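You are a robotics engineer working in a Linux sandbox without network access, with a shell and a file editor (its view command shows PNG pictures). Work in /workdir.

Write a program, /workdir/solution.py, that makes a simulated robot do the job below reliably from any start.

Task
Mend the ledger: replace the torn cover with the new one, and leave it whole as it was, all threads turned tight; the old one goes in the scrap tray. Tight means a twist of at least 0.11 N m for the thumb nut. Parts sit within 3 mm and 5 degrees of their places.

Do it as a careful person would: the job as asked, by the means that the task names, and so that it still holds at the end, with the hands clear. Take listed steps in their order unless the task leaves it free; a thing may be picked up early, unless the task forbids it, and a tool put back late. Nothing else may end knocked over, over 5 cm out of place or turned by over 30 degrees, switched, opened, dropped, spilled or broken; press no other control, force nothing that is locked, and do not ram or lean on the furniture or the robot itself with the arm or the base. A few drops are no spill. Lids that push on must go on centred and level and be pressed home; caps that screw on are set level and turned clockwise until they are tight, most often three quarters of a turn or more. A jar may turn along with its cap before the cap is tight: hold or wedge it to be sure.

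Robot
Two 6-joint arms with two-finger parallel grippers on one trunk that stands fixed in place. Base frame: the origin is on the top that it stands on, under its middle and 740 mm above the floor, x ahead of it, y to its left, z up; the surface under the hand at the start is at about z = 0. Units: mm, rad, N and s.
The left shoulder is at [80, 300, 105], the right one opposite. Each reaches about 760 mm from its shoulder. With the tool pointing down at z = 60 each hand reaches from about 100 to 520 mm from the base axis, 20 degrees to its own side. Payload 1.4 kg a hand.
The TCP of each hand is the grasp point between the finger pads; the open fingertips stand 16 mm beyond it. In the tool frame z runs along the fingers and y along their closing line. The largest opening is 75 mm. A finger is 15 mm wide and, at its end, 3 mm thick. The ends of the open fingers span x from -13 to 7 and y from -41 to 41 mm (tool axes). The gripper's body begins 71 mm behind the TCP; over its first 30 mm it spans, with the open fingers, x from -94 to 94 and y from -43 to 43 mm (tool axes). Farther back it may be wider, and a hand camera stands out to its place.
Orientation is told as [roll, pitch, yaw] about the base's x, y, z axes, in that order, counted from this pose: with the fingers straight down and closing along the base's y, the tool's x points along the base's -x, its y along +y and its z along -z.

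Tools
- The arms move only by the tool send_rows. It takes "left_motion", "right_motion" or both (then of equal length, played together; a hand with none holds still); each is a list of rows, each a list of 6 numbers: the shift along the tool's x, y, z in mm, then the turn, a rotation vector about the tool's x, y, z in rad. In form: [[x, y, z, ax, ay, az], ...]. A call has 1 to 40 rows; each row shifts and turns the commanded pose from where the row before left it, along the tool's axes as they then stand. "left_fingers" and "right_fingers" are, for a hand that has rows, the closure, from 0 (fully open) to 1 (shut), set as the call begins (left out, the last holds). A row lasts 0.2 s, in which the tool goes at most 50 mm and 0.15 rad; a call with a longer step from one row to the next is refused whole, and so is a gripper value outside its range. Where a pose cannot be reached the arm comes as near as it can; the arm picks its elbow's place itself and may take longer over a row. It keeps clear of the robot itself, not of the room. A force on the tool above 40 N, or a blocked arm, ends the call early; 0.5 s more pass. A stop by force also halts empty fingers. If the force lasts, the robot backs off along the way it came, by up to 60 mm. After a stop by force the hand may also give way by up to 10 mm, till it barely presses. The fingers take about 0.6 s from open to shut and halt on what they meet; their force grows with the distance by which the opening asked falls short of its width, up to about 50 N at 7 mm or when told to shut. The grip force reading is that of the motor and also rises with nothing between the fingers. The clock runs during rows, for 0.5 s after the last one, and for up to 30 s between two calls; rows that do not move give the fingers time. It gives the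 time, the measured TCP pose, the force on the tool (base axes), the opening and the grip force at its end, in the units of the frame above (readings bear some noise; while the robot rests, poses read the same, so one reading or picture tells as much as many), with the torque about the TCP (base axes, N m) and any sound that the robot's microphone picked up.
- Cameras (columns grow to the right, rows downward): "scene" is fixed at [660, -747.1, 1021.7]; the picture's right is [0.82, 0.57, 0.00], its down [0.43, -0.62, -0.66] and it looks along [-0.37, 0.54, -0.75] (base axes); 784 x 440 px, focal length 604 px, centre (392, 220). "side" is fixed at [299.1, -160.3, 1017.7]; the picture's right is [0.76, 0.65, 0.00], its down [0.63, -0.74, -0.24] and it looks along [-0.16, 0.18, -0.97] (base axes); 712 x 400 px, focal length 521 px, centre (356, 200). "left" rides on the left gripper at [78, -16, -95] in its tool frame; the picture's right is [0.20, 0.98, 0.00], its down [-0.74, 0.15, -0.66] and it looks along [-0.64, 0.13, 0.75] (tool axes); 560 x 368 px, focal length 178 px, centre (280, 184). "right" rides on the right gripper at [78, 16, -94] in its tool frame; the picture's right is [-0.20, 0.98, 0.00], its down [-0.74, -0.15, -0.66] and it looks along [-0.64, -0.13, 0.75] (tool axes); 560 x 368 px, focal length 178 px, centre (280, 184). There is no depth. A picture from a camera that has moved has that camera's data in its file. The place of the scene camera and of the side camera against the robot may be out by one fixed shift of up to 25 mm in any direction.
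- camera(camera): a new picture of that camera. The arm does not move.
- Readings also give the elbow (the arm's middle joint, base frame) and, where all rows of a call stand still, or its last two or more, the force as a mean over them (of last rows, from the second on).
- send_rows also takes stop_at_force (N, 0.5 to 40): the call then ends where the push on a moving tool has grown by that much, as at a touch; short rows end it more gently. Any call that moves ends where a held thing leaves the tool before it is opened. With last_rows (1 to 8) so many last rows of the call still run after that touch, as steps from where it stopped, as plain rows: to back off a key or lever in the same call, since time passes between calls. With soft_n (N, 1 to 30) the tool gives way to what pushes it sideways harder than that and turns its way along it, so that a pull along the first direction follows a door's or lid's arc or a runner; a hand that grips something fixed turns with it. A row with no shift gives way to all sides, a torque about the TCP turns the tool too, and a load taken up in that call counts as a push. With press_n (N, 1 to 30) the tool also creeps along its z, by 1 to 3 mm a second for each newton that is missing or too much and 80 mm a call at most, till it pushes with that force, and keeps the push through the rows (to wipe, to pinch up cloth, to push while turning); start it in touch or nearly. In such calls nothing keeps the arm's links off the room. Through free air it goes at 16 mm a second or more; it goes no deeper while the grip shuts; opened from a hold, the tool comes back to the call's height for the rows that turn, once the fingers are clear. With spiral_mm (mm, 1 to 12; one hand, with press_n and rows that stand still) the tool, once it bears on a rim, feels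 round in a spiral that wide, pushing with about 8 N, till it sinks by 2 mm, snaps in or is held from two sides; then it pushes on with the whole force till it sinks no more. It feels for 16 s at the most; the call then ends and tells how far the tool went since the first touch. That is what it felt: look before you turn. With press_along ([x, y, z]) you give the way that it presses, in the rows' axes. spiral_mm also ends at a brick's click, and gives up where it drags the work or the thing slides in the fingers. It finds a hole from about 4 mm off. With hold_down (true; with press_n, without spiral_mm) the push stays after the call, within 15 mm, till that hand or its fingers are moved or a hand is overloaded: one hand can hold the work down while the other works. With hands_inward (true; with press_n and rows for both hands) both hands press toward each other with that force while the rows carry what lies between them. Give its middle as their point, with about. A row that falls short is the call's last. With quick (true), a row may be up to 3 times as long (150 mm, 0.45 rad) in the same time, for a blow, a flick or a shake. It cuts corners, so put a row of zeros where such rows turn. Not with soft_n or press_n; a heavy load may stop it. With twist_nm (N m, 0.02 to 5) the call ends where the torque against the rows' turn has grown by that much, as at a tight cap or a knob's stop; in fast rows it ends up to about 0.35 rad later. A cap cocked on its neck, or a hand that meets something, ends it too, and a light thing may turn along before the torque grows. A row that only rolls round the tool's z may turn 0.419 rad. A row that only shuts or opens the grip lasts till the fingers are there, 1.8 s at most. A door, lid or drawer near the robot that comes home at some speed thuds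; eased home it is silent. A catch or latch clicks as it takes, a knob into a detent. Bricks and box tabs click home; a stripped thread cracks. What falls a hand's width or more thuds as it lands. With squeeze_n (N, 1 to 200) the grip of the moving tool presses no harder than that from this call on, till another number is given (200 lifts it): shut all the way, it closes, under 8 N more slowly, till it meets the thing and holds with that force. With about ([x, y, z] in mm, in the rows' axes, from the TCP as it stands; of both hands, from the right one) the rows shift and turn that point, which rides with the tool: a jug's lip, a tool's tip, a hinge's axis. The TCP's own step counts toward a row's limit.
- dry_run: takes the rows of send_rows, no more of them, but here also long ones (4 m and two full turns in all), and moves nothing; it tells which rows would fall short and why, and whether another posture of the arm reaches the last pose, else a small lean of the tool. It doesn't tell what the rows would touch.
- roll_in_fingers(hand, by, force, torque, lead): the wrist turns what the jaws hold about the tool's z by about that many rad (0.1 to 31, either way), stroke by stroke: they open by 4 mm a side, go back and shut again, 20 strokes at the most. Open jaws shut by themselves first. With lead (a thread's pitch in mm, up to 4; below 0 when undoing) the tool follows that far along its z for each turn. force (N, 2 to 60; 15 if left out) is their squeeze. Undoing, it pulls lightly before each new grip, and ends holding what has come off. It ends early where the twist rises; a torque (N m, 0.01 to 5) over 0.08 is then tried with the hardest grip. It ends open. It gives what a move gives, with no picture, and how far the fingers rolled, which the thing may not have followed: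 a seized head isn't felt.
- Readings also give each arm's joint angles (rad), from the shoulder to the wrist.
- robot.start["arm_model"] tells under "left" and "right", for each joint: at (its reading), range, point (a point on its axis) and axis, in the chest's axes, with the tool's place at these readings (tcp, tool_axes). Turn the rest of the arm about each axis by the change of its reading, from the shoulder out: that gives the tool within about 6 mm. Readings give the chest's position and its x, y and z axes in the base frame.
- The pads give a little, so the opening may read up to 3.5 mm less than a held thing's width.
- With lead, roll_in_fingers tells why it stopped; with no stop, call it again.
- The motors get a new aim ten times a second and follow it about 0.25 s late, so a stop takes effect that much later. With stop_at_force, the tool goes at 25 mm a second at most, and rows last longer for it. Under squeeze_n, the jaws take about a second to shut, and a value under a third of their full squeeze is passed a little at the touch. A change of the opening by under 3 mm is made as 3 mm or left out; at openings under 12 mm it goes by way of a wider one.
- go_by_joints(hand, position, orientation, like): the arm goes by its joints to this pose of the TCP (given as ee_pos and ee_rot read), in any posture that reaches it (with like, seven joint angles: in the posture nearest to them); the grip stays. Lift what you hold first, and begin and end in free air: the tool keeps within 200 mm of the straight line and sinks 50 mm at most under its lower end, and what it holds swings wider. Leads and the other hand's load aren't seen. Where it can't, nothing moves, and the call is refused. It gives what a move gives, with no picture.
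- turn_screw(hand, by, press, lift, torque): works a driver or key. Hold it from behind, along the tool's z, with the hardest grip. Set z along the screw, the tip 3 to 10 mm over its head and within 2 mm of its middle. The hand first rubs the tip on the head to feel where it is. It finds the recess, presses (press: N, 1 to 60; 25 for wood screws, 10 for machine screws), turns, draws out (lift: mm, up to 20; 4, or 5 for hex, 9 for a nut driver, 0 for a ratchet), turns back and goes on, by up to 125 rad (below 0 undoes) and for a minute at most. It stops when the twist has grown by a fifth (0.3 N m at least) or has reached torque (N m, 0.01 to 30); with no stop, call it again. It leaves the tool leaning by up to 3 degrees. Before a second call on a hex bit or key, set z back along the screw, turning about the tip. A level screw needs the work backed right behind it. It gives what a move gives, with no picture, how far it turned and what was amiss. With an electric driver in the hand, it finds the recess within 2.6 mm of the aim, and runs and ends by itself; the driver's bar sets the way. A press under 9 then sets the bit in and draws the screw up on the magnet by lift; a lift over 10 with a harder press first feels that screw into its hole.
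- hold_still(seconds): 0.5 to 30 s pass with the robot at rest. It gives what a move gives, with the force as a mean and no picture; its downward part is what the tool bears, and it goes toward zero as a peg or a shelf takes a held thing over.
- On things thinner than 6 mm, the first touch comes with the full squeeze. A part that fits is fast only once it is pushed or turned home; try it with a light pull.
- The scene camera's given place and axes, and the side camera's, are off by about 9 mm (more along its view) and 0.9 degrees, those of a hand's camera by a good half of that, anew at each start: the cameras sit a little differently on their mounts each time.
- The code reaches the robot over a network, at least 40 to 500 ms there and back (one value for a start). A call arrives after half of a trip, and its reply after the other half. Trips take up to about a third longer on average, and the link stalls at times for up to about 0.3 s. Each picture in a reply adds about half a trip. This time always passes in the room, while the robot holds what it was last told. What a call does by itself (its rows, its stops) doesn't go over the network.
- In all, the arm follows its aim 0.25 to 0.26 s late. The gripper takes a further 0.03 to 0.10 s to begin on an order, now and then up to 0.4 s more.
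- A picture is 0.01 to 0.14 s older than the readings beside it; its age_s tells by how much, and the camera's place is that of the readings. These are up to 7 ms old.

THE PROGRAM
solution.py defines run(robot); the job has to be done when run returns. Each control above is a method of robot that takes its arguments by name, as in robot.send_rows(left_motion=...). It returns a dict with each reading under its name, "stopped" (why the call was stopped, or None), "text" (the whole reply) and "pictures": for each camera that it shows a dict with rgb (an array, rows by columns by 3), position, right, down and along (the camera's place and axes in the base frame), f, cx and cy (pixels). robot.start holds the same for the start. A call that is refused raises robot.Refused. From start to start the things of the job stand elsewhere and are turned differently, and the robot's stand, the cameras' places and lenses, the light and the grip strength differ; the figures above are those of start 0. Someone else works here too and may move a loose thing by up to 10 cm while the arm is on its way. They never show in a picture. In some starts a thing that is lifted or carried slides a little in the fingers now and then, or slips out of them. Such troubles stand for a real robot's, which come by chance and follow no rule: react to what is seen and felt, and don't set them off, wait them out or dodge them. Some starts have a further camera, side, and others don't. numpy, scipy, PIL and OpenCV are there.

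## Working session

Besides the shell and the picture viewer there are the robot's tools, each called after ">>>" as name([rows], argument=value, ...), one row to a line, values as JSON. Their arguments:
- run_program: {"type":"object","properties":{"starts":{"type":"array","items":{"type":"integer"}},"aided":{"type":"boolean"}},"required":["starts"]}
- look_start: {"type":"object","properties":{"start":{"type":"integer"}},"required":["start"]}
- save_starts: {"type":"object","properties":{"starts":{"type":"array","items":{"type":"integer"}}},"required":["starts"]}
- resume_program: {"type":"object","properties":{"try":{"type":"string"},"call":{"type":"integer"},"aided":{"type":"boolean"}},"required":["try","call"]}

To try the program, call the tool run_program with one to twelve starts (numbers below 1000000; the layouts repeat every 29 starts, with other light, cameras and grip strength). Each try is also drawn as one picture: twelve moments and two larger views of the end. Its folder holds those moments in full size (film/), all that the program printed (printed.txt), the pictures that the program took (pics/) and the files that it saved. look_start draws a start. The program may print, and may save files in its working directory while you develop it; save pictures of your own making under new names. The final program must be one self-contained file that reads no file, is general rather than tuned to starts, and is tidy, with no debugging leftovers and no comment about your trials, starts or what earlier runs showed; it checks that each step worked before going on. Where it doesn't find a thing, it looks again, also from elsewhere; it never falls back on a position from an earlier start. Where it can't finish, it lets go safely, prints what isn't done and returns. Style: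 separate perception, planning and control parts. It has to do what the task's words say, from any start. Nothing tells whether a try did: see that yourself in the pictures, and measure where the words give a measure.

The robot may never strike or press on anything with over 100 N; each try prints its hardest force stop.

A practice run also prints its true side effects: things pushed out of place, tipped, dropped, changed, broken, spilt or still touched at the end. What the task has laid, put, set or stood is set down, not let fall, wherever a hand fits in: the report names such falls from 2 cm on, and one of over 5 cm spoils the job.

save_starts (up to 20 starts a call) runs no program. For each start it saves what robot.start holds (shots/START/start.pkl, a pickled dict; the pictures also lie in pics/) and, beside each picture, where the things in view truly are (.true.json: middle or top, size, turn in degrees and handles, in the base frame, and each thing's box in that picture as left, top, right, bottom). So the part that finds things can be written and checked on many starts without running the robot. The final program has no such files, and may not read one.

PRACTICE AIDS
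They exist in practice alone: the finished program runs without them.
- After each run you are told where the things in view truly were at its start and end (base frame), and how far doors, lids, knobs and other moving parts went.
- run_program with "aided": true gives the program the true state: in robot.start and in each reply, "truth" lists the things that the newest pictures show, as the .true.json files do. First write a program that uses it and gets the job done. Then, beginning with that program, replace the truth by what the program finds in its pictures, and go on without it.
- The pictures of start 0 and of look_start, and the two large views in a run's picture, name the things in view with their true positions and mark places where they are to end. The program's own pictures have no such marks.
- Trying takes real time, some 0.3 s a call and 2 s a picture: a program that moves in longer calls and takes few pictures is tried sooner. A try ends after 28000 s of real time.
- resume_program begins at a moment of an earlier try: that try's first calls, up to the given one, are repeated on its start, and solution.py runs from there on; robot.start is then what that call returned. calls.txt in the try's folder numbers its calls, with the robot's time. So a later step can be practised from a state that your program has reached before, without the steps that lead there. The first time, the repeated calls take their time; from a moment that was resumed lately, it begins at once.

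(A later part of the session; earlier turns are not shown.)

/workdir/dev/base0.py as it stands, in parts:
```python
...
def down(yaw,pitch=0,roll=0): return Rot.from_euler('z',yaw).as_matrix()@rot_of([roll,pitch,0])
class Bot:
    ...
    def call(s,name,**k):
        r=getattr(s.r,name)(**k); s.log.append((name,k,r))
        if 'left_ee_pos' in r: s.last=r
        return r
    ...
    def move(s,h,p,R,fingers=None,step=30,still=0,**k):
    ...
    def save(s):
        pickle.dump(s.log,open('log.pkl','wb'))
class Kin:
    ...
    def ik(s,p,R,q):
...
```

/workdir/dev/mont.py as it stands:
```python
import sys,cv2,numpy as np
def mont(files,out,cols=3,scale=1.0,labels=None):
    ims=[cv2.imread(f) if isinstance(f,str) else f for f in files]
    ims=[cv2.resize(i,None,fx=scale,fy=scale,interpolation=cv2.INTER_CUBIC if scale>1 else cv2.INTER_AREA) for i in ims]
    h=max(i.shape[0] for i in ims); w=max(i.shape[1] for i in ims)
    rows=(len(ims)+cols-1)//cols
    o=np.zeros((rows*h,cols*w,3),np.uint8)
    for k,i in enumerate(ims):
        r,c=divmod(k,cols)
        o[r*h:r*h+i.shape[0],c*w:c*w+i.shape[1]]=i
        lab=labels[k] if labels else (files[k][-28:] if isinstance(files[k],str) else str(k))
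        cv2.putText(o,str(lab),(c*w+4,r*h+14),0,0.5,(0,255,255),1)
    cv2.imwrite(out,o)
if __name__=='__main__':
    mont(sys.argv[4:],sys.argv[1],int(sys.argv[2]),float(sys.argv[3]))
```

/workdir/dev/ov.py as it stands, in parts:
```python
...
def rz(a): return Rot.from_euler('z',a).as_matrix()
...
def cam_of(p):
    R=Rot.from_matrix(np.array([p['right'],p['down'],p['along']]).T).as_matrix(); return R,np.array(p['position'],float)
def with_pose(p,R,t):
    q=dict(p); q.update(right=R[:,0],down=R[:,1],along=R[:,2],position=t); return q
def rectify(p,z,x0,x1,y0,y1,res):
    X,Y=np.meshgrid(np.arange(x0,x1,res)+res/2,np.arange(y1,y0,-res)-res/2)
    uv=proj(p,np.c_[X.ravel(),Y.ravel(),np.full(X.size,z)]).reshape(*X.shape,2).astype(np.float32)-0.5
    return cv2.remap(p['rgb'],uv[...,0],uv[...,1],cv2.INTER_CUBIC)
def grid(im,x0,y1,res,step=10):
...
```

View /workdir/view/a.png

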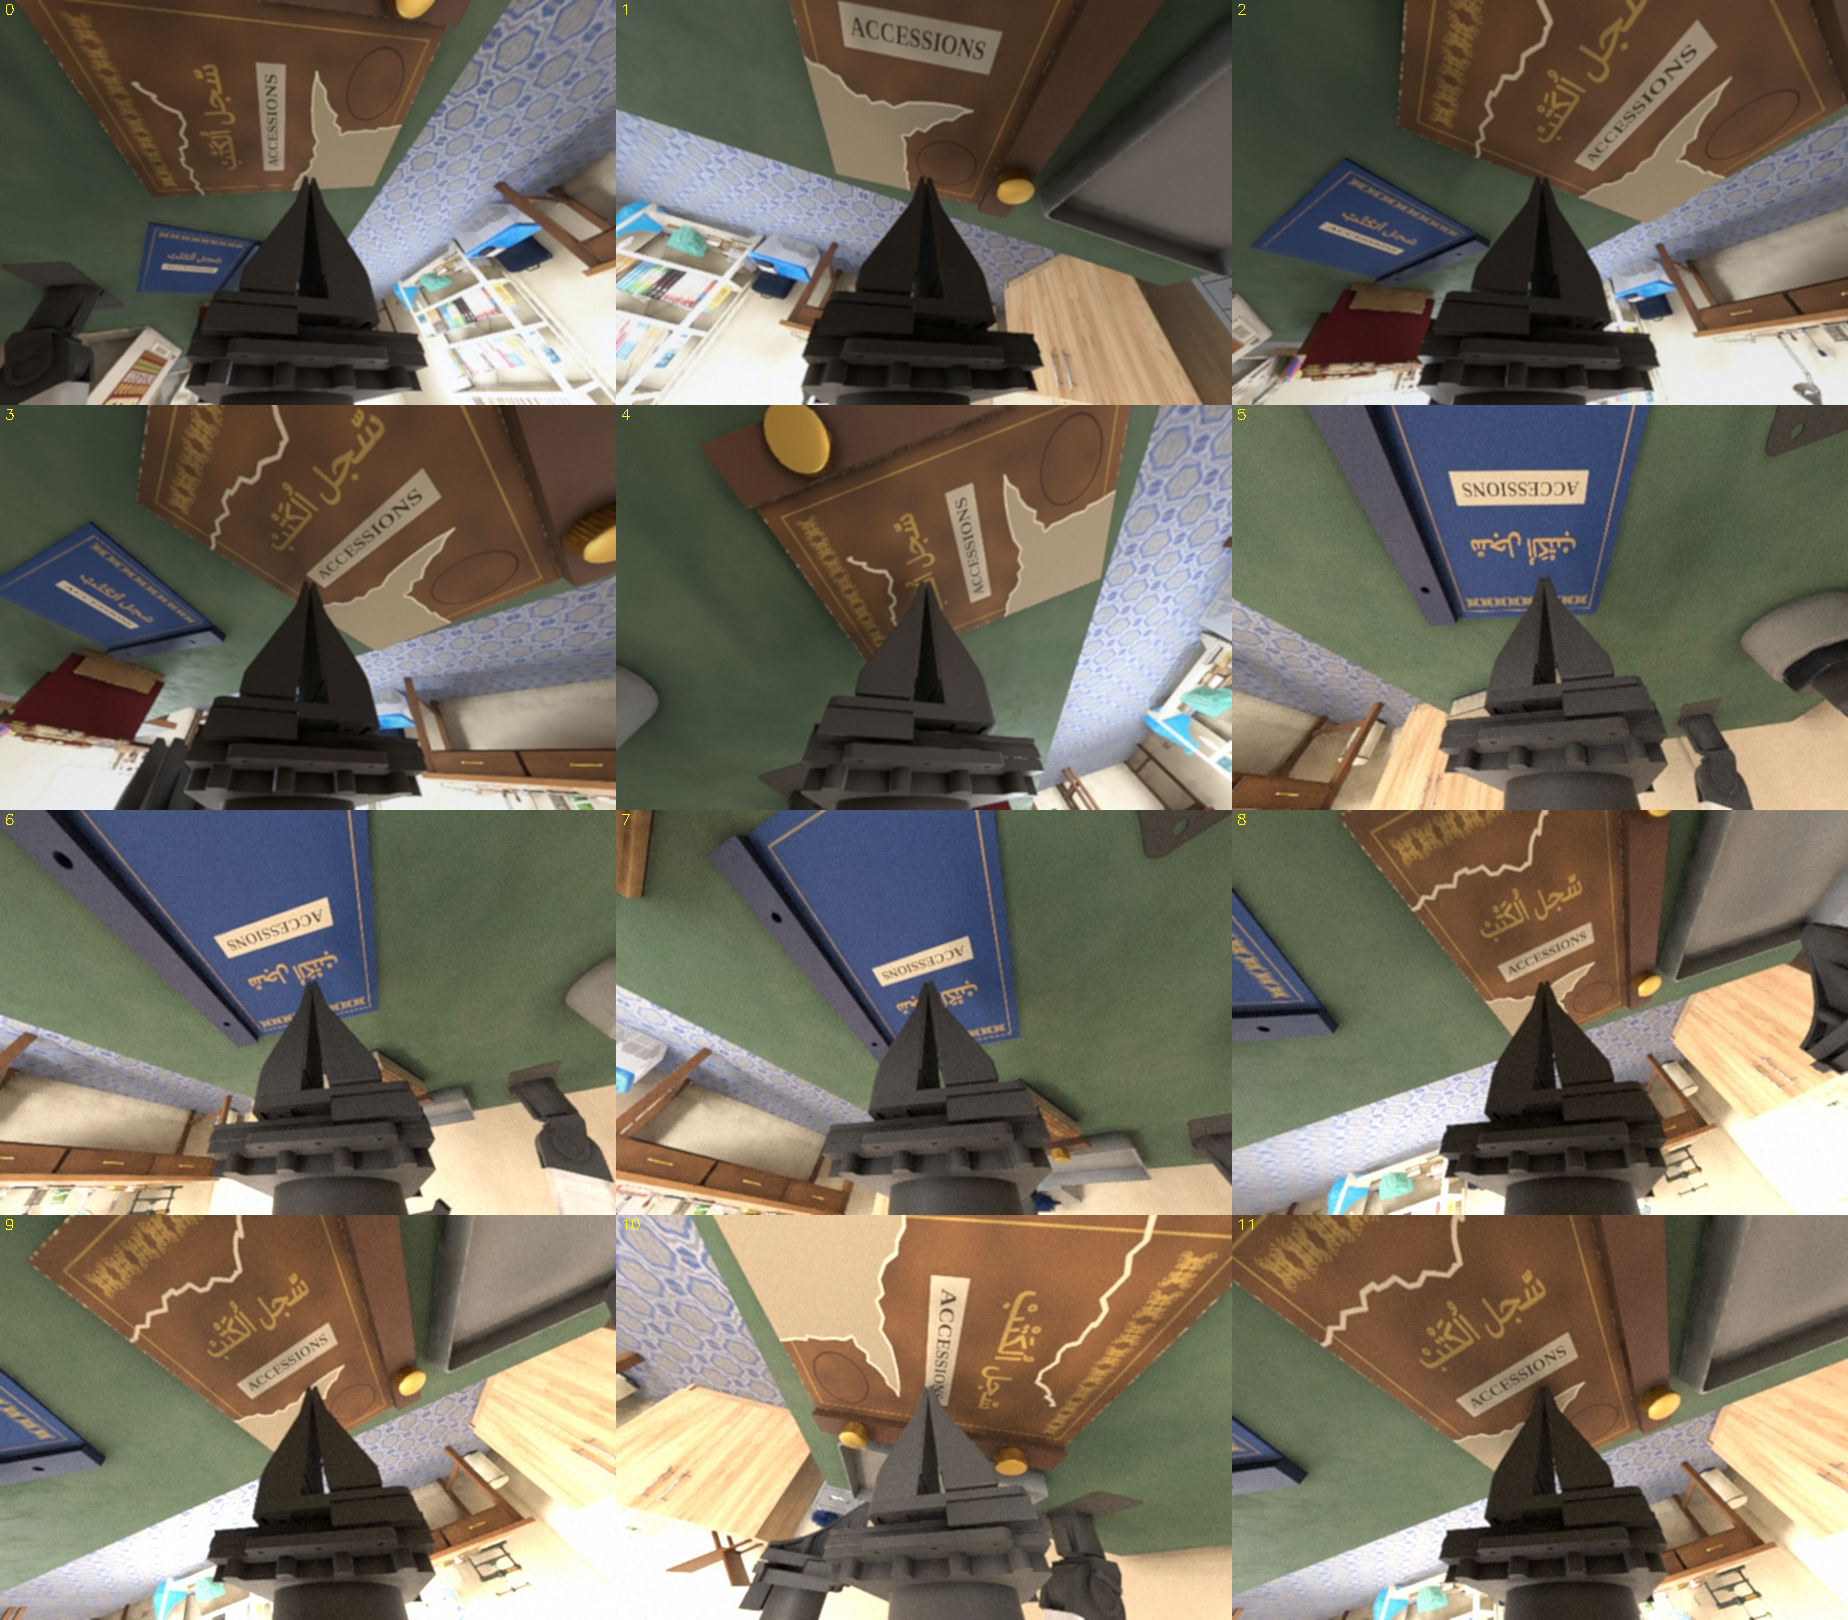

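```bash
cd /workdir; rm view/a.png; cat > dev/tex.py <<'E'
import sys; sys.path.insert(0,'dev')
from ov import *
import json
out=[]
for name,z in(('torn cover',29.5),('new cover',2.5)):
    x0,x1,y0,y1,res=-100,100,-130,130,0.33333
    stack=[]
    for s in range(40):
        d=pickle.load(open(f'shots/{s}/start.pkl','rb'));T=[t for t in json.load(open(f'shots/{s}/pics/000_scene.true.json'))['things'] if t['name']==name][0]
        for c in('side',):
            p=d['pictures'][c];R,t=cam_of(p);Q=rz(np.radians(T['yaw']))
            q=with_pose(p,Q.T@R,Q.T@(t-[*T['centre'][:2],0]))
            stack.append((q,rectify(q,z,-150,150,-170,170,1.0)))
    def mask(im):
        f=im.astype(np.float32)+5; s=f.sum(2)
        return ((f[...,0]-f[...,1])/s>0.01 if name[0]=='t' else (f[...,2]-f[...,0])/s>0.15).astype(np.float32)
    tm=np.zeros((240,180),np.float32);tm[8:233,8:173]=1
    good=[]
    for q,im in stack:
        r=cv2.matchTemplate(mask(im),tm,cv2.TM_CCOEFF_NORMED);_,v,_,l=cv2.minMaxLoc(r)
        if v>0.55:
            dx=l[0]+90.5-150;dy=170-(l[1]+120.5)
            q=dict(q);q['position']=q['position']-[dx,dy,0];good.append(q)
    print(len(good))
    ims=[rectify(q,z,x0,x1,y0,y1,0.5).astype(np.float32) for q in good]
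    for it in range(3):
        ref=np.median([i/i.mean() for i in ims],0).astype(np.float32);new=[]
        for i in ims:
            try:
                _,W=cv2.findTransformECC(ref.mean(2),(i/i.mean()).mean(2),np.eye(2,3,dtype=np.float32),cv2.MOTION_AFFINE,(3,50,1e-5),None,3)
                new.append(cv2.warpAffine(i,W,i.shape[1::-1],flags=cv2.INTER_CUBIC|cv2.WARP_INVERSE_MAP,borderMode=cv2.BORDER_REPLICATE))
            except cv2.error: pass
        ims=new
    ref=np.median([i/i.mean()*100 for i in ims],0);print(len(ims))
    im=cv2.resize(np.clip(ref,0,255).astype(np.uint8),None,fx=1.5,fy=1.5,interpolation=cv2.INTER_CUBIC)
    out.append(grid(im[:,:,::-1],x0,y1,res))
mont(out,'view/a.png',2)
E
python3 dev/tex.py
```

```text
40
40
0
0
numpy/_core/fromnumeric.py:3860: RuntimeWarning: Mean of empty slice.
  return _methods._mean(a, axis=axis, dtype=dtype,
numpy/_core/_methods.py:144: RuntimeWarning: invalid value encountered in scalar divide
  ret = ret.dtype.type(ret / rcount)
/workdir/dev/tex.py:35: RuntimeWarning: invalid value encountered in cast
  im=cv2.resize(np.clip(ref,0,255).astype(np.uint8),None,fx=1.5,fy=1.5,interpolation=cv2.INTER_CUBIC)
Traceback (most recent call last):
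  File "/workdir/dev/tex.py", line 35, in <module>
    im=cv2.resize(np.clip(ref,0,255).astype(np.uint8),None,fx=1.5,fy=1.5,interpolation=cv2.INTER_CUBIC)
cv2.error: OpenCV(4.12.0) :-1: error: (-5:Bad argument) in function 'resize'
> Overload resolution failed:
>  - src is not a numpy array, neither a scalar
>  - Expected Ptr<cv::UMat> for argument 'src'
```

```bash
cd /workdir; python3 - <<'E'
import sys; sys.path.insert(0,'dev')
from ov import *
import json
ims=[]
for s in range(8):
    d=pickle.load(open(f'shots/{s}/start.pkl','rb'));T=[t for t in json.load(open(f'shots/{s}/pics/000_scene.true.json'))['things'] if t['name']=='new cover'][0]
    p=d['pictures']['side'];R,t=cam_of(p);Q=rz(np.radians(T['yaw']))
    q=with_pose(p,Q.T@R,Q.T@(t-[*T['centre'][:2],0]))
    im=rectify(q,2.5,-150,150,-170,170,1.0); print(im[220,130],im.dtype)
    f=im.astype(np.float32)+5; m=((f[...,2]-f[...,0])/f.sum(2)>0.15).astype(np.float32)
    tm=np.zeros((240,180),np.float32);tm[8:233,8:173]=1
    print(cv2.minMaxLoc(cv2.matchTemplate(m,tm,cv2.TM_CCOEFF_NORMED)))
E
```

```text
[ 51  69 109] uint8
(-0.005446998868137598, 0.3970417380332947, (120, 99), (47, 35))
[ 49  67 105] uint8
(-0.015179255977272987, 0.3506053686141968, (120, 0), (38, 83))
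[48 65 99] uint8
(0.01482448074966669, 0.4460025727748871, (90, 95), (60, 35))
[ 59  82 132] uint8
(0.030433695763349533, 0.4563852548599243, (120, 100), (60, 61))
[ 71  91 139] uint8
(0.023207945749163628, 0.4314669966697693, (95, 100), (64, 49))
[45 39 35] uint8
(-0.04095149412751198, 0.3385712206363678, (86, 8), (51, 44))
[ 77  96 143] uint8
(-0.06530601531267166, 0.31344810128211975, (7, 0), (50, 46))
[ 56  84 142] uint8
(0.06007963791489601, 0.5280934572219849, (6, 100), (58, 46))
```

```bash
cd /workdir; sed -i 's/tm=np.zeros((240,180),np.float32);tm\[8:233,8:173\]=1/tm=np.zeros((280,220),np.float32);tm[28:253,28:193]=1/; s/l\[0\]+90.5/l[0]+110.5/; s/l\[1\]+120.5/l[1]+140.5/; s/v>0.55/v>0.7/' dev/tex.py; python3 dev/tex.py && ls view
```

```text
40
40
2
2
a.png
b.png
```

```bash
cd /workdir; sed -i 's/v>0.7/v>0.55/; s/>0.15)/>0.11)/' dev/tex.py; python3 dev/tex.py
```

```text
40
40
38
38
```

View /workdir/view/a.png

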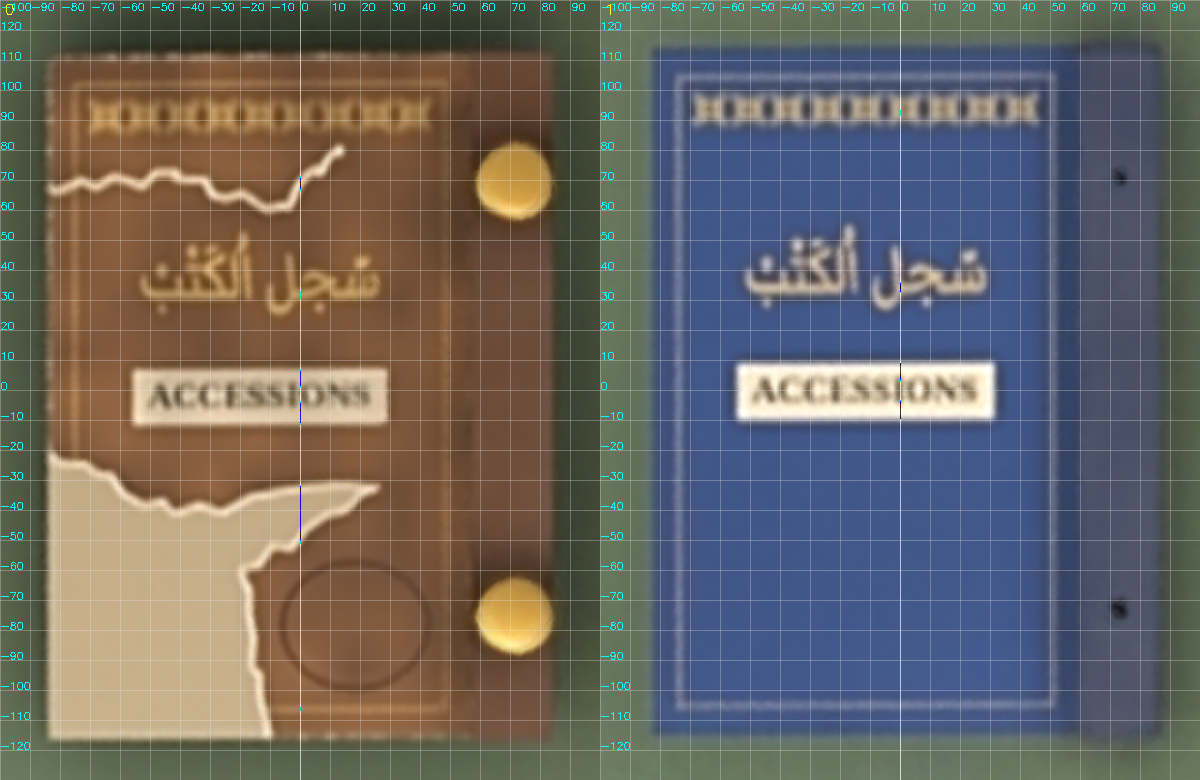

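```bash
cd /workdir; mkdir -p src; cat > src/a_geometry.py <<'E'
import itertools
from dataclasses import dataclass

import cv2
import numpy as np
from scipy import ndimage
from scipy.optimize import least_squares
from scipy.spatial.transform import Rotation


# =====================================================================================
# Geometry. Poses are 4 x 4 matrices, lengths are in mm, angles in rad.
# =====================================================================================

POINT_DOWN = np.diag([-1.0, 1.0, -1.0, 1.0])


def rotation(vector):
    return cv2.Rodrigues(np.asarray(vector, float))[0]


def rotation_vector(matrix):
    return Rotation.from_matrix(matrix[:3, :3]).as_rotvec()


def make_pose(position=(0, 0, 0), turn=(0, 0, 0)):
    pose = np.eye(4)
    pose[:3, :3] = rotation(turn)
    pose[:3, 3] = position
    return pose


def shift(x=0.0, y=0.0, z=0.0):
    return make_pose((x, y, z))


def flat_pose(x, y, z, yaw):
    return make_pose((x, y, z), (0, 0, yaw))


def down_pose(position, yaw):
    """A tool pose with the fingers straight down; at yaw 0 they close along the base's y."""
    return make_pose(position, (0, 0, yaw)) @ POINT_DOWN


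def inverse(pose):
    out = np.eye(4)
    out[:3, :3] = pose[:3, :3].T
    out[:3, 3] = -pose[:3, :3].T @ pose[:3, 3]
    return out


def apply(pose, points):
    return np.asarray(points, float) @ pose[:3, :3].T + pose[:3, 3]


def twist_of(pose):
    """The six numbers (shift, rotation vector) that make_pose turns into this pose."""
    return np.r_[pose[:3, 3], rotation_vector(pose)]


def yaw_of(pose):
    return float(np.arctan2(pose[1, 0], pose[0, 0]))


def tool_yaw(pose):
    return float(np.arctan2(-pose[1, 0], -pose[0, 0]))


def tilt_of(pose):
    return float(np.arccos(min(1.0, abs(pose[2, 2]))))


def wrap(angle):
    return (angle + np.pi) % (2 * np.pi) - np.pi


def heading(angle):
    return np.array([np.cos(angle), np.sin(angle), 0.0])


def blend(first, second, share):
    """The pose that lies this share of the way from the first to the second."""
    step = twist_of(inverse(first) @ second) * share
    return first @ make_pose(step[:3], step[3:])


E
cat > dev/fit0.py <<'E'
exec(open('/workdir/src/a_geometry.py').read())
class Picture:
    def __init__(s,d):
        s.rgb=np.asarray(d['rgb'],np.float32); s.f,s.cx,s.cy=d['f'],d['cx'],d['cy']
        s.pose=np.eye(4); s.pose[:3,:3]=Rotation.from_matrix(np.array([d['right'],d['down'],d['along']]).T).as_matrix(); s.pose[:3,3]=d['position']
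        s.hidden=np.zeros(s.rgb.shape[:2],np.uint8); s.k1=0
    def project(s,P):
        z=np.maximum(P[...,2:],1e-3); n=P[...,:2]/z
        return s.f*n*(1+s.k1*(n**2).sum(-1,keepdims=True))+[s.cx-.5,s.cy-.5]
    def sample(s,uv):
        uv=uv.astype(np.float32); return cv2.remap(s.rgb,uv[...,0],uv[...,1],cv2.INTER_CUBIC,borderMode=cv2.BORDER_REPLICATE)
G=dict(bx0=-74.2,bx1=48.2,by=103.2,lx0=-54.7,lx1=28.7,ly0=-9.3,ly1=9.3,board=2.5,bar=56.5,nut=12.,nutz=25.5,hx=69.5,hy=70,hr=3.2)
GREEN=np.array([85,110,80.]);BLUE=np.array([60,85,140.]);BAR=np.array([70,75,105.]);BROWN=np.array([125,85,58.]);BBAR=np.array([105,72,60.]);GOLD=np.array([215,170,80.]);PAPER=np.array([215,205,180.])
def cover_edges(g,torn,nuts):
    E=[]
    def line(name,a,b,inside,col,ridge=False,normal=(0,0,1),step=7.):
        a,b=np.array(a,float),np.array(b,float);n=NS.setdefault((name,torn),max(2,int(np.linalg.norm(b-a)/step)))
        for k in range(n): E.append((name,a+(b-a)*(k+.5)/n,(b-a)/n,np.array(inside,float),col,ridge,np.array(normal,float)))
    def ring(name,c,r,col,n=14):
        for a in np.arange(n)*2*np.pi/n: E.append((name,np.array(c)+r*heading(a),heading(a+np.pi/2)*r*2*np.pi/n*0.5,-heading(a),col,False,np.array([0,0,1.])))
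    z=g['board'];face,bar=(BROWN,BBAR) if torn else (BLUE,BAR)
    line('b_fore',(g['bx0'],-18 if torn else -g['by']+3,z),(g['bx0'],g['by']-3,z),(1,0,0),GOLD-face,True)
    line('b_spine',(g['bx1'],-g['by']+3,z),(g['bx1'],g['by']-3,z),(-1,0,0),GOLD-face,True)
    line('b_top',(g['bx0']+3,g['by'],z),(g['bx1']-3,g['by'],z),(0,-1,0),GOLD-face,True)
    line('b_bot',(-6 if torn else g['bx0']+3,-g['by'],z),(g['bx1']-3,-g['by'],z),(0,1,0),GOLD-face,True)
    line('l_top',(g['lx0']+2,g['ly1'],z),(g['lx1']-2,g['ly1'],z),(0,-1,0),PAPER-face)
    line('l_bot',(g['lx0']+2,g['ly0'],z),(g['lx1']-2,g['ly0'],z),(0,1,0),PAPER-face)
    line('l_x0',(g['lx0'],-7,z),(g['lx0'],7,z),(1,0,0),PAPER-face,step=4)
    line('l_x1',(g['lx1'],-7,z),(g['lx1'],7,z),(-1,0,0),PAPER-face,step=4)
    line('o_fore',(-82.5,-110,z),(-82.5,110,z),(1,0,0),face-GREEN,normal=(1,0,0))
    line('o_top',(-80,112.5,z),(54,112.5,z),(0,-1,0),face-GREEN,normal=(0,-1,0))
    line('o_bot',(-80,-112.5,z),(54,-112.5,z),(0,1,0),face-GREEN,normal=(0,1,0))
    line('o_spine',(82.5,-110,12),(82.5,110,12),(-1,0,0),bar-GREEN,normal=(-1,0,0))
    line('o_bart',(59,112.5,12),(80,112.5,12),(0,-1,0),bar-GREEN,normal=(0,-1,0))
    line('o_barb',(59,-112.5,12),(80,-112.5,12),(0,1,0),bar-GREEN,normal=(0,1,0))
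    line('bar_in',(g['bar'],-110,12),(g['bar'],110,12),(1,0,0),bar*.5,normal=(-1,0,0))
    if not torn:
        line('u_spine',(82.5,-110,0),(82.5,110,0),(-1,0,0),bar*.6-GREEN,normal=(1,0,0))
        line('u_fore',(-82.5,-110,0),(-82.5,110,0),(1,0,0),face*.6-GREEN,normal=(-1,0,0))
        line('u_top',(-80,112.5,0),(80,112.5,0),(0,-1,0),face*.6-GREEN,normal=(0,1,0))
        line('u_bot',(-80,-112.5,0),(80,-112.5,0),(0,1,0),face*.6-GREEN,normal=(0,-1,0))
    for y in(-1,1):
        if nuts: ring('nut',(g['hx'],y*g['hy'],g['nutz']),g['nut'],GOLD-bar)
        else: ring('hole',(g['hx'],y*g['hy'],12),g['hr'],-bar,8)
    names=np.array([e[0] for e in E]);A=[np.array([e[i] for e in E]) for i in range(1,7)]
    boxes=[((g['bar'],-112.5,0),(82.5,112.5,12))]+([((58,y-11,12),(81,y+11,25)) for y in(-70,70)] if nuts else [])
    return dict(name=names,P=A[0],T=A[1],S=A[2],W=A[3]/np.linalg.norm(A[3],axis=1)[:,None],ridge=A[4],N=A[5],boxes=boxes)
NS={}
def visible(m,pic,X):
    eye=inverse(X)[:3,3];D=eye-m['P'];Dn=D/np.linalg.norm(D,axis=1)[:,None]
    ok=(Dn*m['N']).sum(1)>0.02
    for lo,hi in m['boxes']:
        with np.errstate(divide='ignore',invalid='ignore'):
            a=(np.array(lo)+.3-m['P'])/D;b=(np.array(hi)-.3-m['P'])/D
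        t0=np.minimum(a,b).max(1);t1=np.maximum(a,b).min(1)
        ok&=~((t1>t0)&(t1>0))
    C=apply(X,m['P']);uv=pic.project(C);h,w=pic.hidden.shape
    ok&=(C[:,2]>20)&(uv[:,0]>3)&(uv[:,0]<w-4)&(uv[:,1]>3)&(uv[:,1]<h-4)
    i=np.clip(uv,0,[w-1,h-1]).astype(int);ok&=pic.hidden[i[:,1],i[:,0]]==0
    return ok
def search(m,pic,X,reach):
    idx=np.flatnonzero(visible(m,pic,X))
    P=m['P'][idx];uv=pic.project(apply(X,P));t=pic.project(apply(X,P+m['T'][idx]*.5))-pic.project(apply(X,P-m['T'][idx]*.5))
    n=t[:,::-1]*[1,-1];n/=np.linalg.norm(n,axis=1)[:,None]+1e-9
    n*=np.sign(((pic.project(apply(X,P+m['S'][idx]*.1))-uv)*n).sum(1))[:,None]
    off=np.arange(-reach-4,reach+4.01,.5);al=np.linspace(-.4,.4,5)
    pts=uv[:,None,None]+off[None,:,None,None]*n[:,None,None]+al[None,None,:,None]*t[:,None,None]
    c=pic.sample(pts.reshape(len(idx),-1,2)).reshape(len(idx),len(off),len(al),3).mean(2)
    sig=np.einsum('nlc,nc->nl',c,m['W'][idx]);lum=ndimage.uniform_filter1d(c.mean(2),13,axis=1)+25
    r=np.where(m['ridge'][idx,None],-ndimage.gaussian_filter1d(sig,2.0,axis=1,order=2)*8,ndimage.gaussian_filter1d(sig,1.5,axis=1,order=1)*4)/lum
    pk=np.zeros_like(r,bool);pk[:,8:-8]=(r[:,8:-8]>r[:,7:-9])&(r[:,8:-8]>=r[:,9:-7])&(r[:,8:-8]>0.04)
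    sc=np.where(pk,r,0);k=np.argsort(-sc,axis=1)[:,:3];k=np.clip(k,1,len(off)-2);g=lambda a,j:np.take_along_axis(a,j,1)
    s=g(sc,k);d=off[k]+.5*.5*(g(r,k-1)-g(r,k+1))/np.minimum(g(r,k-1)-2*g(r,k)+g(r,k+1),-1e-9)*(s>0)
    return idx,n,(uv*n).sum(1)[:,None]+d,s
def jac(pic,X,P,n):
    C=apply(X,P);z=C[:,2:];g=pic.f*np.c_[n/z,-(n*C[:,:2]).sum(1,keepdims=True)/z**2]
    return np.c_[g,np.cross(C,g)]
def fit(m,pic,X0,stages=((30,(14,9,6,4,3)),(10,(4,3,2)),(4,(1.5,1,.7)),(3,(.7,.6,.6))),prior=(15,.06)):
    X=X0.copy();Pi=np.diag([prior[0]**-2]*3+[prior[1]**-2]*3)
    for reach,sigmas in stages:
        idx,n,c,s=search(m,pic,X,reach)
        for sg in sigmas:
            for _ in range(3):
                e=c-(pic.project(apply(X,m['P'][idx]))*n).sum(1)[:,None]
                w=np.minimum(s,.3)*np.exp(-.5*(e/sg)**2);w=w/(w.sum(1,keepdims=True)+.03)
                J=jac(pic,X,m['P'][idx],n);W=w.sum(1);res=(w*e).sum(1)/(W+1e-9)
                H=(J.T*W)@J/sg**2
                d=np.linalg.solve(H+Pi,J.T@(W*res)/sg**2-Pi@twist_of(X@inverse(X0)))
                X=make_pose(d[:3],d[3:])@X
    return X,dict(idx=idx,n=n,c=(pic.project(apply(X,m['P'][idx]))*n).sum(1)+res,W=W,res=res,H=H)
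def hand_mask(pic,hand,width):
    cam=np.eye(4);sg=1 if hand=='left' else -1
    r=np.array([.2035*sg,.979,0]);a=np.array([-.643,.1337*sg,.754]);cam[:3,:3]=Rotation.from_matrix(np.array([r,np.cross(a,r),a]).T).as_matrix();cam[:3,3]=[77.5,-16*sg,-95]
    for s in(-1,1):
        P=np.array([[8,0,17],[8,4,17],[-14,0,17],[-14,4,17],[14,0,-50],[14,30,-50],[-60,0,-60],[-60,30,-60],[14,30,-75],[14,0,-75]],float);P[:,1]=(P[:,1]+width/2)*s
        cv2.fillConvexPoly(pic.hidden,cv2.convexHull(pic.project(apply(inverse(cam),P)).astype(np.int32)),1)
    pic.hidden[275:,140:420]=1
    pic.hidden=cv2.dilate(pic.hidden,np.ones((11,11),np.uint8))
def draw(m,pic,X,info,S=2):
    im=cv2.resize(np.clip(pic.rgb,0,255).astype(np.uint8)[:,:,::-1].copy(),None,fx=S,fy=S,interpolation=cv2.INTER_CUBIC)
    uv=pic.project(apply(X,m['P'][info['idx']]))
    for p,w in zip(uv,info['W']): cv2.circle(im,tuple(np.int32(((p+.5)*S-.5)*8)),10,(0,255,0) if w>.4 else (0,0,255),-1,cv2.LINE_AA,3)
    cs,_=cv2.findContours(cv2.resize(pic.hidden,None,fx=S,fy=S,interpolation=0),0,1);cv2.drawContours(im,cs,-1,(255,0,255),1)
    return im
E
cat > dev/e2.py <<'E'
def run(robot):
    np.set_printoptions(suppress=True)
    b=Bot(robot); rng=np.random.default_rng(1)
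    try:
        for h,name,n in (('left','torn cover',26),('right','new cover',14),('right','torn cover',12)):
            K=Kin(robot.start,h); base=K.pt[0]
            home=b.cmd[h]
            b.move(h,home[0]+[-40,0,15],home[1],fingers=0.6)
            k=0
            while k<n:
                c=np.array([t for t in b.last['truth'] if t['name']==name][0]['centre'])
                rad=np.arctan2(*(c-base)[1::-1])
                yaw=rad+rng.uniform(-1.5,1.5)
                R=down(yaw,rng.uniform(-0.15,0.3),rng.uniform(-0.15,0.15))
                p=c+np.r_[rng.uniform(-50,50,2),0]-15*np.array([np.cos(yaw),np.sin(yaw),0]); p[2]=rng.uniform(90,165)
                if p[1]<-300: p[2]=max(p[2],140)
                q=np.array(b.last[h+'_joint angles'])[K.k];ok=True
                for u in (.25,.5,.75,1):
                    q,e=K.ik(b.cmd[h][0]*(1-u)+p*u,b.cmd[h][1]@Rot.from_rotvec(u*Rot.from_matrix(b.cmd[h][1].T@R).as_rotvec()).as_matrix(),q)
                    if e>1e-3 or (q<K.rng[:,0]+.04).any() or (q>K.rng[:,1]-.04).any(): ok=False;break
                if not ok: continue
                k+=1
                b.move(h,p,R,still=3)
                b.move(h,p,R)
                b.call('camera',camera=h)
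            b.move(h,home[0]+[-40,0,15],home[1])
            b.move(h,*home)
    finally: b.save()
E
cat dev/base0.py dev/e2.py > solution.py
```

```text
(no output)
```

>>> run_program(starts=[1,4,12], aided=true)

```text
start 1: the program ran to its end; ended at 250 s after 165 calls; force stops 0; side effects: none; picture: runs/005_start1/film.png
truly, at the start (base frame, mm): post-bound ledger middle [212.0, -33.0, 23.0], turned 79.0 degrees; new cover middle [282.0, -294.0, 6.0], turned 77.0 degrees; thumb nut middle [294.0, 21.0, 46.0], turned 79.0 degrees; thumb nut middle [157.0, 49.0, 46.0], turned 79.0 degrees; torn cover middle [212.0, -33.0, 33.0], turned 79.0 degrees; scrap top [305.0, 245.0, 4.0], turned 90.0 degrees; scrap tray middle [305.0, 245.0, 14.0], turned 90.0 degrees; pocket volume middle [305.0, -484.0, 62.0], turned 90.0 degrees; pocket volume middle [305.0, -538.0, 62.0], turned 90.0 degrees; sorting stand middle [305.0, -565.0, 19.0], turned 90.0 degrees; pocket volume middle [305.0, -592.0, 62.0], turned -90.0 degrees; pocket volume middle [305.0, -646.0, 62.0], turned 90.0 degrees
truly, at the end (base frame, mm): post-bound ledger middle [212.0, -33.0, 23.0], turned 79.0 degrees; new cover middle [282.0, -294.0, 6.0], turned 77.0 degrees; thumb nut middle [294.0, 21.0, 46.0], turned 79.0 degrees; thumb nut middle [157.0, 49.0, 46.0], turned 79.0 degrees; torn cover middle [212.0, -33.0, 33.0], turned 79.0 degrees; scrap top [305.0, 245.0, 4.0], turned 90.0 degrees; scrap tray middle [305.0, 245.0, 14.0], turned 90.0 degrees; pocket volume middle [305.0, -484.0, 62.0], turned 90.0 degrees; pocket volume middle [305.0, -538.0, 62.0], turned 90.0 degrees; sorting stand middle [305.0, -565.0, 19.0], turned 90.0 degrees; pocket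 volume middle [305.0, -592.0, 62.0], turned -90.0 degrees; pocket volume middle [305.0, -646.0, 62.0], turned 90.0 degrees
[0.7, -0.6, -0.1] M [0.02, -0.01, -0.05] w 30.5 0.0 None []
141 t 214.6 right aim [182.2 -22.9 130.4] err [ 1.2 -1.1  0.7] [ 0.12 -0.35 -0.38] F [-0.2, -0.3, -0.6] M [0.0, -0.03, -0.01] w 30.5 0.0 None []
143 t 217.4 right aim [190.6 -22.7 127.4] err [-0.5  1.2  0.6] [ 0.31 -0.12  0.37] F [0.0, 0.3, -0.1] M [0.0, 0.01, 0.03] w 30.5 0.0 None []
144 t 218.3 right aim [190.6 -22.7 127.4] err [-0.5  1.2  0.6] [ 0.31 -0.12  0.37] F [-0.2, 0.2, 0.7] M [0.04, 0.01, 0.02] w 30.5 0.1 None []
146 t 221.6 right aim [212.2 -20.8  99.8] err [-0.5 -1.   2.6] [ 0.38 -0.36 -0.59] F [-0.5, -2.2, -0.3] M [0.02, 0.01, 0.0] w 30.5 0.0 None []
147 t 222.4 right aim [212.2 -20.8  99.8] err [-0.5 -1.   2.6] [ 0.38 -0.36 -0.59] F [0.1, -2.6, -0.6] M [0.02, -0.01, 0.01] w 30.5 0.0 None []
149 t 226.1 right aim [176.5  -6.3 146.6] err [-0.4  0.5 -1.1] [-0.07 -0.01 -0.72] F [0.7, 1.8, 0.3] M [0.01, 0.05, -0.01] w 30.5 0.1 None []
150 t 227.0 right aim [176.5  -6.3 146.6] err [-0.4  0.4 -1.1] [-0.07 -0.01 -0.72] F [1.2, 1.7, 1.2] M [-0.05, 0.04, -0.01] w 30.5 0.1 None []
152 t 231.8 right aim [154.  -75.2 152.6] err [0.4 2.1 0.5] [ 0.33 -0.08  0.21] F [0.0, 1.0, 1.2] M [0.01, 0.02, 0.01] w 30.5 0.0 None []
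153 t 232.7 right aim [154.  -75.2 152.6] err [0.4 2.  0.5] [ 0.33 -0.08  0.21] F [-0.2, 0.7, 0.5] M [-0.01, -0.01, -0.01] w 30.5 0.1 None []
155 t 236.0 right aim [209.5 -46.8 105.5] err [-0.7 -1.6  0.4] [-0.17  0.06 -0.1 ] F [-1.2, -0.3, 0.1] M [-0.05, -0.04, -0.04] w 30.5 0.1 None []
156 t 237.0 right aim [209.5 -46.8 105.5] err [-0.7 -1.6  0.4] [-0.17  0.06 -0.1 ] F [-0.9, -0.1, -0.3] M [-0.05, 0.01, 0.0] w 30.5 0.2 None []
158 t 239.8 right aim [200.3 -43.6 117.6] err [-0.  -1.4  1.2] [ 0.13 -0.22 -0.49] F [-0.3, -2.6, -0.7] M [0.0, -0.01, 0.01] w 30.5 0.1 None []
159 t 240.7 right aim [200.3 -43.6 117.6] err [-0.  -1.3  1.2] [ 0.13 -0.22 -0.49] F [-0.5, -1.5, -0.6] M [-0.01, 0.0, -0.01] w 30.5 0.2 None []
161 t 243.3 right aim [210.3 -45.1 103.5] err [-0.2  0.4  0.6] [-0.08 -0.14 -0.08] F [0.3, -0.6, 0.2] M [-0.03, 0.01, 0.01] w 30.5 0.1 None []
162 t 244.2 right aim [210.3 -45.1 103.5] err [-0.2  0.4  0.6] [-0.08 -0.14 -0.08] F [0.4, 0.9, 0.3] M [-0.04, -0.01, 0.01] w 30.5 0.1 None []
164 t 249.2 right aim [ 357.  -296.6  137.3] err [-1.9  0.   0.3] [ 0.29 -0.29  0.05] F [2.7, 0.0, 1.6] M [-0.01, 0.06, -0.01] w 30.5 0.0 None []
165 t 250.3 right aim [ 397.  -296.6  122.3] err [-3.2 -1.   1.6] [ 0.29 -0.17 -0.18] F [-5.3, -0.3, -1.7] M [-0.01, -0.08, 0.03] w 30.5 0.0 None []

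start 4: the program ran to its end; ended at 217 s after 165 calls; force stops 0; side effects: none; picture: runs/005_start4/film.png
truly, at the start (base frame, mm): post-bound ledger middle [303.0, 22.0, 23.0], turned 96.0 degrees; new cover middle [288.0, -268.0, 6.0], turned -21.0 degrees; thumb nut middle [365.0, 99.0, 46.0], turned 96.0 degrees; thumb nut middle [226.0, 83.0, 46.0], turned 96.0 degrees; torn cover middle [303.0, 22.0, 33.0], turned 96.0 degrees; scrap top [255.0, 245.0, 4.0], turned 90.0 degrees; scrap tray middle [255.0, 245.0, 14.0], turned 90.0 degrees; pocket volume middle [255.0, -484.0, 62.0], turned 90.0 degrees; pocket volume middle [255.0, -538.0, 62.0], turned 90.0 degrees; sorting stand middle [255.0, -565.0, 19.0], turned 90.0 degrees; pocket volume middle [255.0, -592.0, 62.0], turned -90.0 degrees; pocket volume middle [255.0, -646.0, 62.0], turned 90.0 degrees
truly, at the end (base frame, mm): post-bound ledger middle [303.0, 22.0, 23.0], turned 96.0 degrees; new cover middle [288.0, -268.0, 6.0], turned -21.0 degrees; thumb nut middle [365.0, 99.0, 46.0], turned 96.0 degrees; thumb nut middle [226.0, 83.0, 46.0], turned 96.0 degrees; torn cover middle [303.0, 22.0, 33.0], turned 96.0 degrees; scrap top [255.0, 245.0, 4.0], turned 90.0 degrees; scrap tray middle [255.0, 245.0, 14.0], turned 90.0 degrees; pocket volume middle [255.0, -484.0, 62.0], turned 90.0 degrees; pocket volume middle [255.0, -538.0, 62.0], turned 90.0 degrees; sorting stand middle [255.0, -565.0, 19.0], turned 90.0 degrees; pocket volume middle [255.0, -592.0, 62.0], turned -90.0 degrees; pocket volume middle [255.0, -646.0, 62.0], turned 90.0 degrees
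.6] [ 0.27 -0.01 -0.51] F [-0.9, -1.2, 0.0] M [-0.01, -0.02, -0.02] w 30.1 0.0 None []
141 t 184.7 right aim [276.5  21.5 157.9] err [ 0.1 -1.2  2.6] [ 0.27 -0.01 -0.51] F [-0.7, -1.7, -1.0] M [0.01, -0.01, -0.03] w 30.1 0.0 None []
143 t 187.4 right aim [281.8 -23.7 105.9] err [-0.2 -0.6 -0.6] [-0.27 -0.15  0.6 ] F [1.7, 0.7, 0.9] M [-0.05, 0.0, 0.01] w 30.1 0.1 None []
144 t 188.1 right aim [281.8 -23.7 105.9] err [-0.2 -0.7 -0.6] [-0.27 -0.15  0.6 ] F [1.0, 1.1, 1.4] M [-0.02, 0.03, 0.01] w 30.1 0.1 None []
146 t 192.8 right aim [283.6  18.1 152.7] err [-1.7 -0.9 -0.9] [-0.11  0.11 -0.47] F [0.9, 1.0, 0.7] M [0.0, -0.01, 0.0] w 30.1 0.0 None []
147 t 193.6 right aim [283.6  18.1 152.7] err [-1.7 -0.9 -0.9] [-0.11  0.11 -0.47] F [0.5, 1.7, 0.6] M [0.0, 0.03, -0.02] w 30.1 0.0 None []
149 t 196.4 right aim [280.3 -27.6 129.3] err [-0.9 -0.6 -0.9] [-0.21 -0.19  0.31] F [0.6, 1.4, 1.1] M [-0.04, 0.02, 0.03] w 30.1 0.1 None []
150 t 197.2 right aim [280.3 -27.6 129.3] err [-0.9 -0.6 -0.9] [-0.21 -0.19  0.31] F [0.4, 1.7, 0.6] M [0.01, -0.02, 0.01] w 30.1 0.1 None []
152 t 199.6 right aim [274.4  -1.4 144. ] err [-1.1  0.7 -1.2] [-0.24 -0.01  0.47] F [1.1, 1.6, 0.0] M [0.01, 0.01, 0.05] w 30.1 0.1 None []
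153 t 200.4 right aim [274.4  -1.4 144. ] err [-1.1  0.7 -1.3] [-0.24 -0.01  0.47] F [1.2, 1.4, 0.5] M [0.0, -0.01, 0.02] w 30.1 0.1 None []
155 t 202.2 right aim [271.2  39.6 117.7] err [-0.1 -0.4  1.8] [ 0.38 -0.3  -0.61] F [-1.4, -1.3, -1.0] M [0.03, 0.01, 0.04] w 30.1 0.0 None []
156 t 203.0 right aim [271.2  39.6 117.7] err [-0.1 -0.4  1.9] [ 0.38 -0.3  -0.61] F [-1.1, -1.7, -0.6] M [0.03, 0.0, -0.05] w 30.1 0.0 None []
158 t 205.6 right aim [309.4  -4.5 152. ] err [-1.3  1.3 -0. ] [0.18 0.17 0.08] F [1.2, 1.2, 0.2] M [0.03, 0.02, 0.0] w 30.1 0.1 None []
159 t 206.4 right aim [309.4  -4.5 152. ] err [-1.3  1.2 -0. ] [0.18 0.17 0.08] F [1.3, 0.4, 1.1] M [0.03, -0.01, 0.03] w 30.1 0.2 None []
161 t 211.4 right aim [267.9   2.   98.2] err [-0.1 -0.1 -0.5] [-0.22 -0.12 -0.76] F [0.8, 1.5, 0.2] M [0.0, 0.02, 0.03] w 30.1 0.0 None []
162 t 212.2 right aim [267.9   2.   98.2] err [-0.1 -0.2 -0.5] [-0.22 -0.12 -0.76] F [0.9, 0.6, 0.6] M [0.0, 0.04, -0.01] w 30.1 0.1 None []
164 t 216.0 right aim [ 356.4 -296.2  136.6] err [-3.1  0.6  2.3] [-0.11 -0.4   0.29] F [1.3, 0.8, 0.1] M [0.0, -0.03, 0.02] w 30.1 0.0 None []
165 t 217.0 right aim [ 396.4 -296.2  121.6] err [-3.5 -0.2  1.8] [-0.11 -0.29  0.06] F [-3.3, 0.8, -0.8] M [-0.05, 0.03, -0.01] w 30.1 0.1 None []

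start 12: the program ran to its end; ended at 283 s after 165 calls; force stops 0; side effects: none; picture: runs/005_start12/film.png
truly, at the start (base frame, mm): post-bound ledger middle [257.0, 14.0, 23.0], turned 56.0 degrees; new cover middle [282.0, -265.0, 6.0], turned 74.0 degrees; thumb nut middle [354.0, 32.0, 46.0], turned 56.0 degrees; thumb nut middle [238.0, 110.0, 46.0], turned 56.0 degrees; torn cover middle [257.0, 14.0, 33.0], turned 56.0 degrees; scrap top [305.0, 295.0, 4.0], turned 90.0 degrees; scrap tray middle [305.0, 295.0, 14.0], turned 90.0 degrees; pocket volume middle [305.0, -434.0, 62.0], turned 90.0 degrees; pocket volume middle [305.0, -488.0, 62.0], turned 90.0 degrees; sorting stand middle [305.0, -515.0, 19.0], turned 90.0 degrees; pocket volume middle [305.0, -542.0, 62.0], turned -90.0 degrees; pocket volume middle [305.0, -596.0, 62.0], turned 90.0 degrees
truly, at the end (base frame, mm): post-bound ledger middle [257.0, 14.0, 23.0], turned 56.0 degrees; new cover middle [282.0, -265.0, 6.0], turned 74.0 degrees; thumb nut middle [354.0, 32.0, 46.0], turned 56.0 degrees; thumb nut middle [238.0, 110.0, 46.0], turned 56.0 degrees; torn cover middle [257.0, 14.0, 33.0], turned 56.0 degrees; scrap top [305.0, 295.0, 4.0], turned 90.0 degrees; scrap tray middle [305.0, 295.0, 14.0], turned 90.0 degrees; pocket volume middle [305.0, -434.0, 62.0], turned 90.0 degrees; pocket volume middle [305.0, -488.0, 62.0], turned 90.0 degrees; sorting stand middle [305.0, -515.0, 19.0], turned 90.0 degrees; pocket volume middle [305.0, -542.0, 62.0], turned -90.0 degrees; pocket volume middle [305.0, -596.0, 62.0], turned 90.0 degrees
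0.1] [0.36 0.1  0.32] F [-0.5, -0.2, -1.2] M [0.0, -0.03, 0.0] w 30.2 0.0 None []
141 t 246.7 right aim [247.8  24.   99.9] err [-0.1 -0.6  0.1] [0.36 0.1  0.32] F [-0.1, -1.0, 0.1] M [0.01, 0.02, 0.0] w 30.2 0.1 None []
143 t 249.5 right aim [285.1  49.4 100.2] err [ 1.  -0.8 -0.1] [ 0.03  0.02 -0.03] F [-1.0, -1.1, -0.5] M [-0.04, -0.01, 0.04] w 30.2 0.1 None []
144 t 250.6 right aim [285.1  49.4 100.2] err [ 1.  -0.8 -0.1] [ 0.03  0.02 -0.03] F [-0.4, -2.7, -0.3] M [-0.04, -0.04, 0.04] w 30.2 0.0 None []
146 t 253.4 right aim [267.    3.4  96.5] err [ 0.8  1.8 -1.4] [ 0.1   0.29 -0.06] F [0.0, 0.5, 0.3] M [0.04, 0.05, 0.02] w 30.2 0.1 None []
147 t 254.5 right aim [267.    3.4  96.5] err [ 0.8  1.8 -1.4] [ 0.1   0.29 -0.06] F [0.2, 0.2, 0.1] M [0.04, 0.0, 0.01] w 30.2 0.0 None []
149 t 258.0 right aim [226.8  24.6 130.4] err [ 1.  -1.1 -1. ] [-0.13 -0.03 -0.53] F [0.5, -0.3, -0.7] M [0.0, -0.02, 0.01] w 30.2 0.1 None []
150 t 259.1 right aim [226.8  24.6 130.4] err [ 0.9 -1.  -1. ] [-0.13 -0.03 -0.53] F [-0.5, -1.0, 0.1] M [0.0, -0.01, -0.02] w 30.2 0.1 None []
152 t 262.4 right aim [235.7  24.9 127.4] err [-0.3  1.1 -1. ] [0.23 0.33 0.16] F [1.0, 0.9, 0.0] M [0.03, 0.03, 0.01] w 30.2 0.1 None []
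153 t 263.5 right aim [235.7  24.9 127.4] err [-0.2  1.1 -1. ] [0.23 0.33 0.16] F [0.3, 0.5, 0.2] M [-0.01, 0.04, 0.02] w 30.2 0.0 None []
155 t 267.5 right aim [254.    0.5 105.5] err [ 2.2 -0.3 -1.9] [-0.13  0.37 -0.69] F [0.3, 0.1, -0.1] M [0.02, 0.0, -0.04] w 30.2 0.0 None []
156 t 268.5 right aim [254.    0.5 105.5] err [ 2.2 -0.3 -1.8] [-0.13  0.37 -0.69] F [0.8, 0.7, -0.5] M [0.02, 0.02, -0.04] w 30.2 0.0 None []
158 t 272.6 right aim [254.8   1.6 103.5] err [ 1.4 -0.5  0.9] [ 0.16 -0.09 -0.36] F [-0.3, -0.6, -0.3] M [0.02, 0.02, -0.04] w 30.2 0.1 None []
159 t 273.6 right aim [254.8   1.6 103.5] err [ 1.4 -0.5  0.9] [ 0.3   0.01 -0.42] F [0.2, -1.1, 0.0] M [0.01, -0.02, -0.02] w 30.2 0.1 None []
161 t 276.1 right aim [234.7 -14.7 118.8] err [-0.2  0.3  0.4] [0.35 0.72 0.15] F [0.6, 1.3, 0.9] M [-0.02, 0.0, 0.01] w 30.2 0.1 None []
162 t 277.1 right aim [234.7 -14.7 118.8] err [-0.3  0.3  0.3] [0.35 0.72 0.15] F [0.9, 1.5, -0.2] M [-0.01, 0.0, 0.06] w 30.2 0.1 None []
164 t 281.9 right aim [ 357.  -296.8  142.7] err [-2.7 -1.   0.7] [0.11 0.17 0.46] F [1.6, -0.1, 0.3] M [0.05, -0.02, 0.01] w 30.2 0.1 None []
165 t 283.2 right aim [ 397.  -296.8  127.7] err [-5.2 -2.4  1.4] [ 0.12  0.57 -0.  ] F [-3.7, -0.2, -2.1] M [-0.03, 0.0, -0.01] w 30.2 0.1 None []
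```

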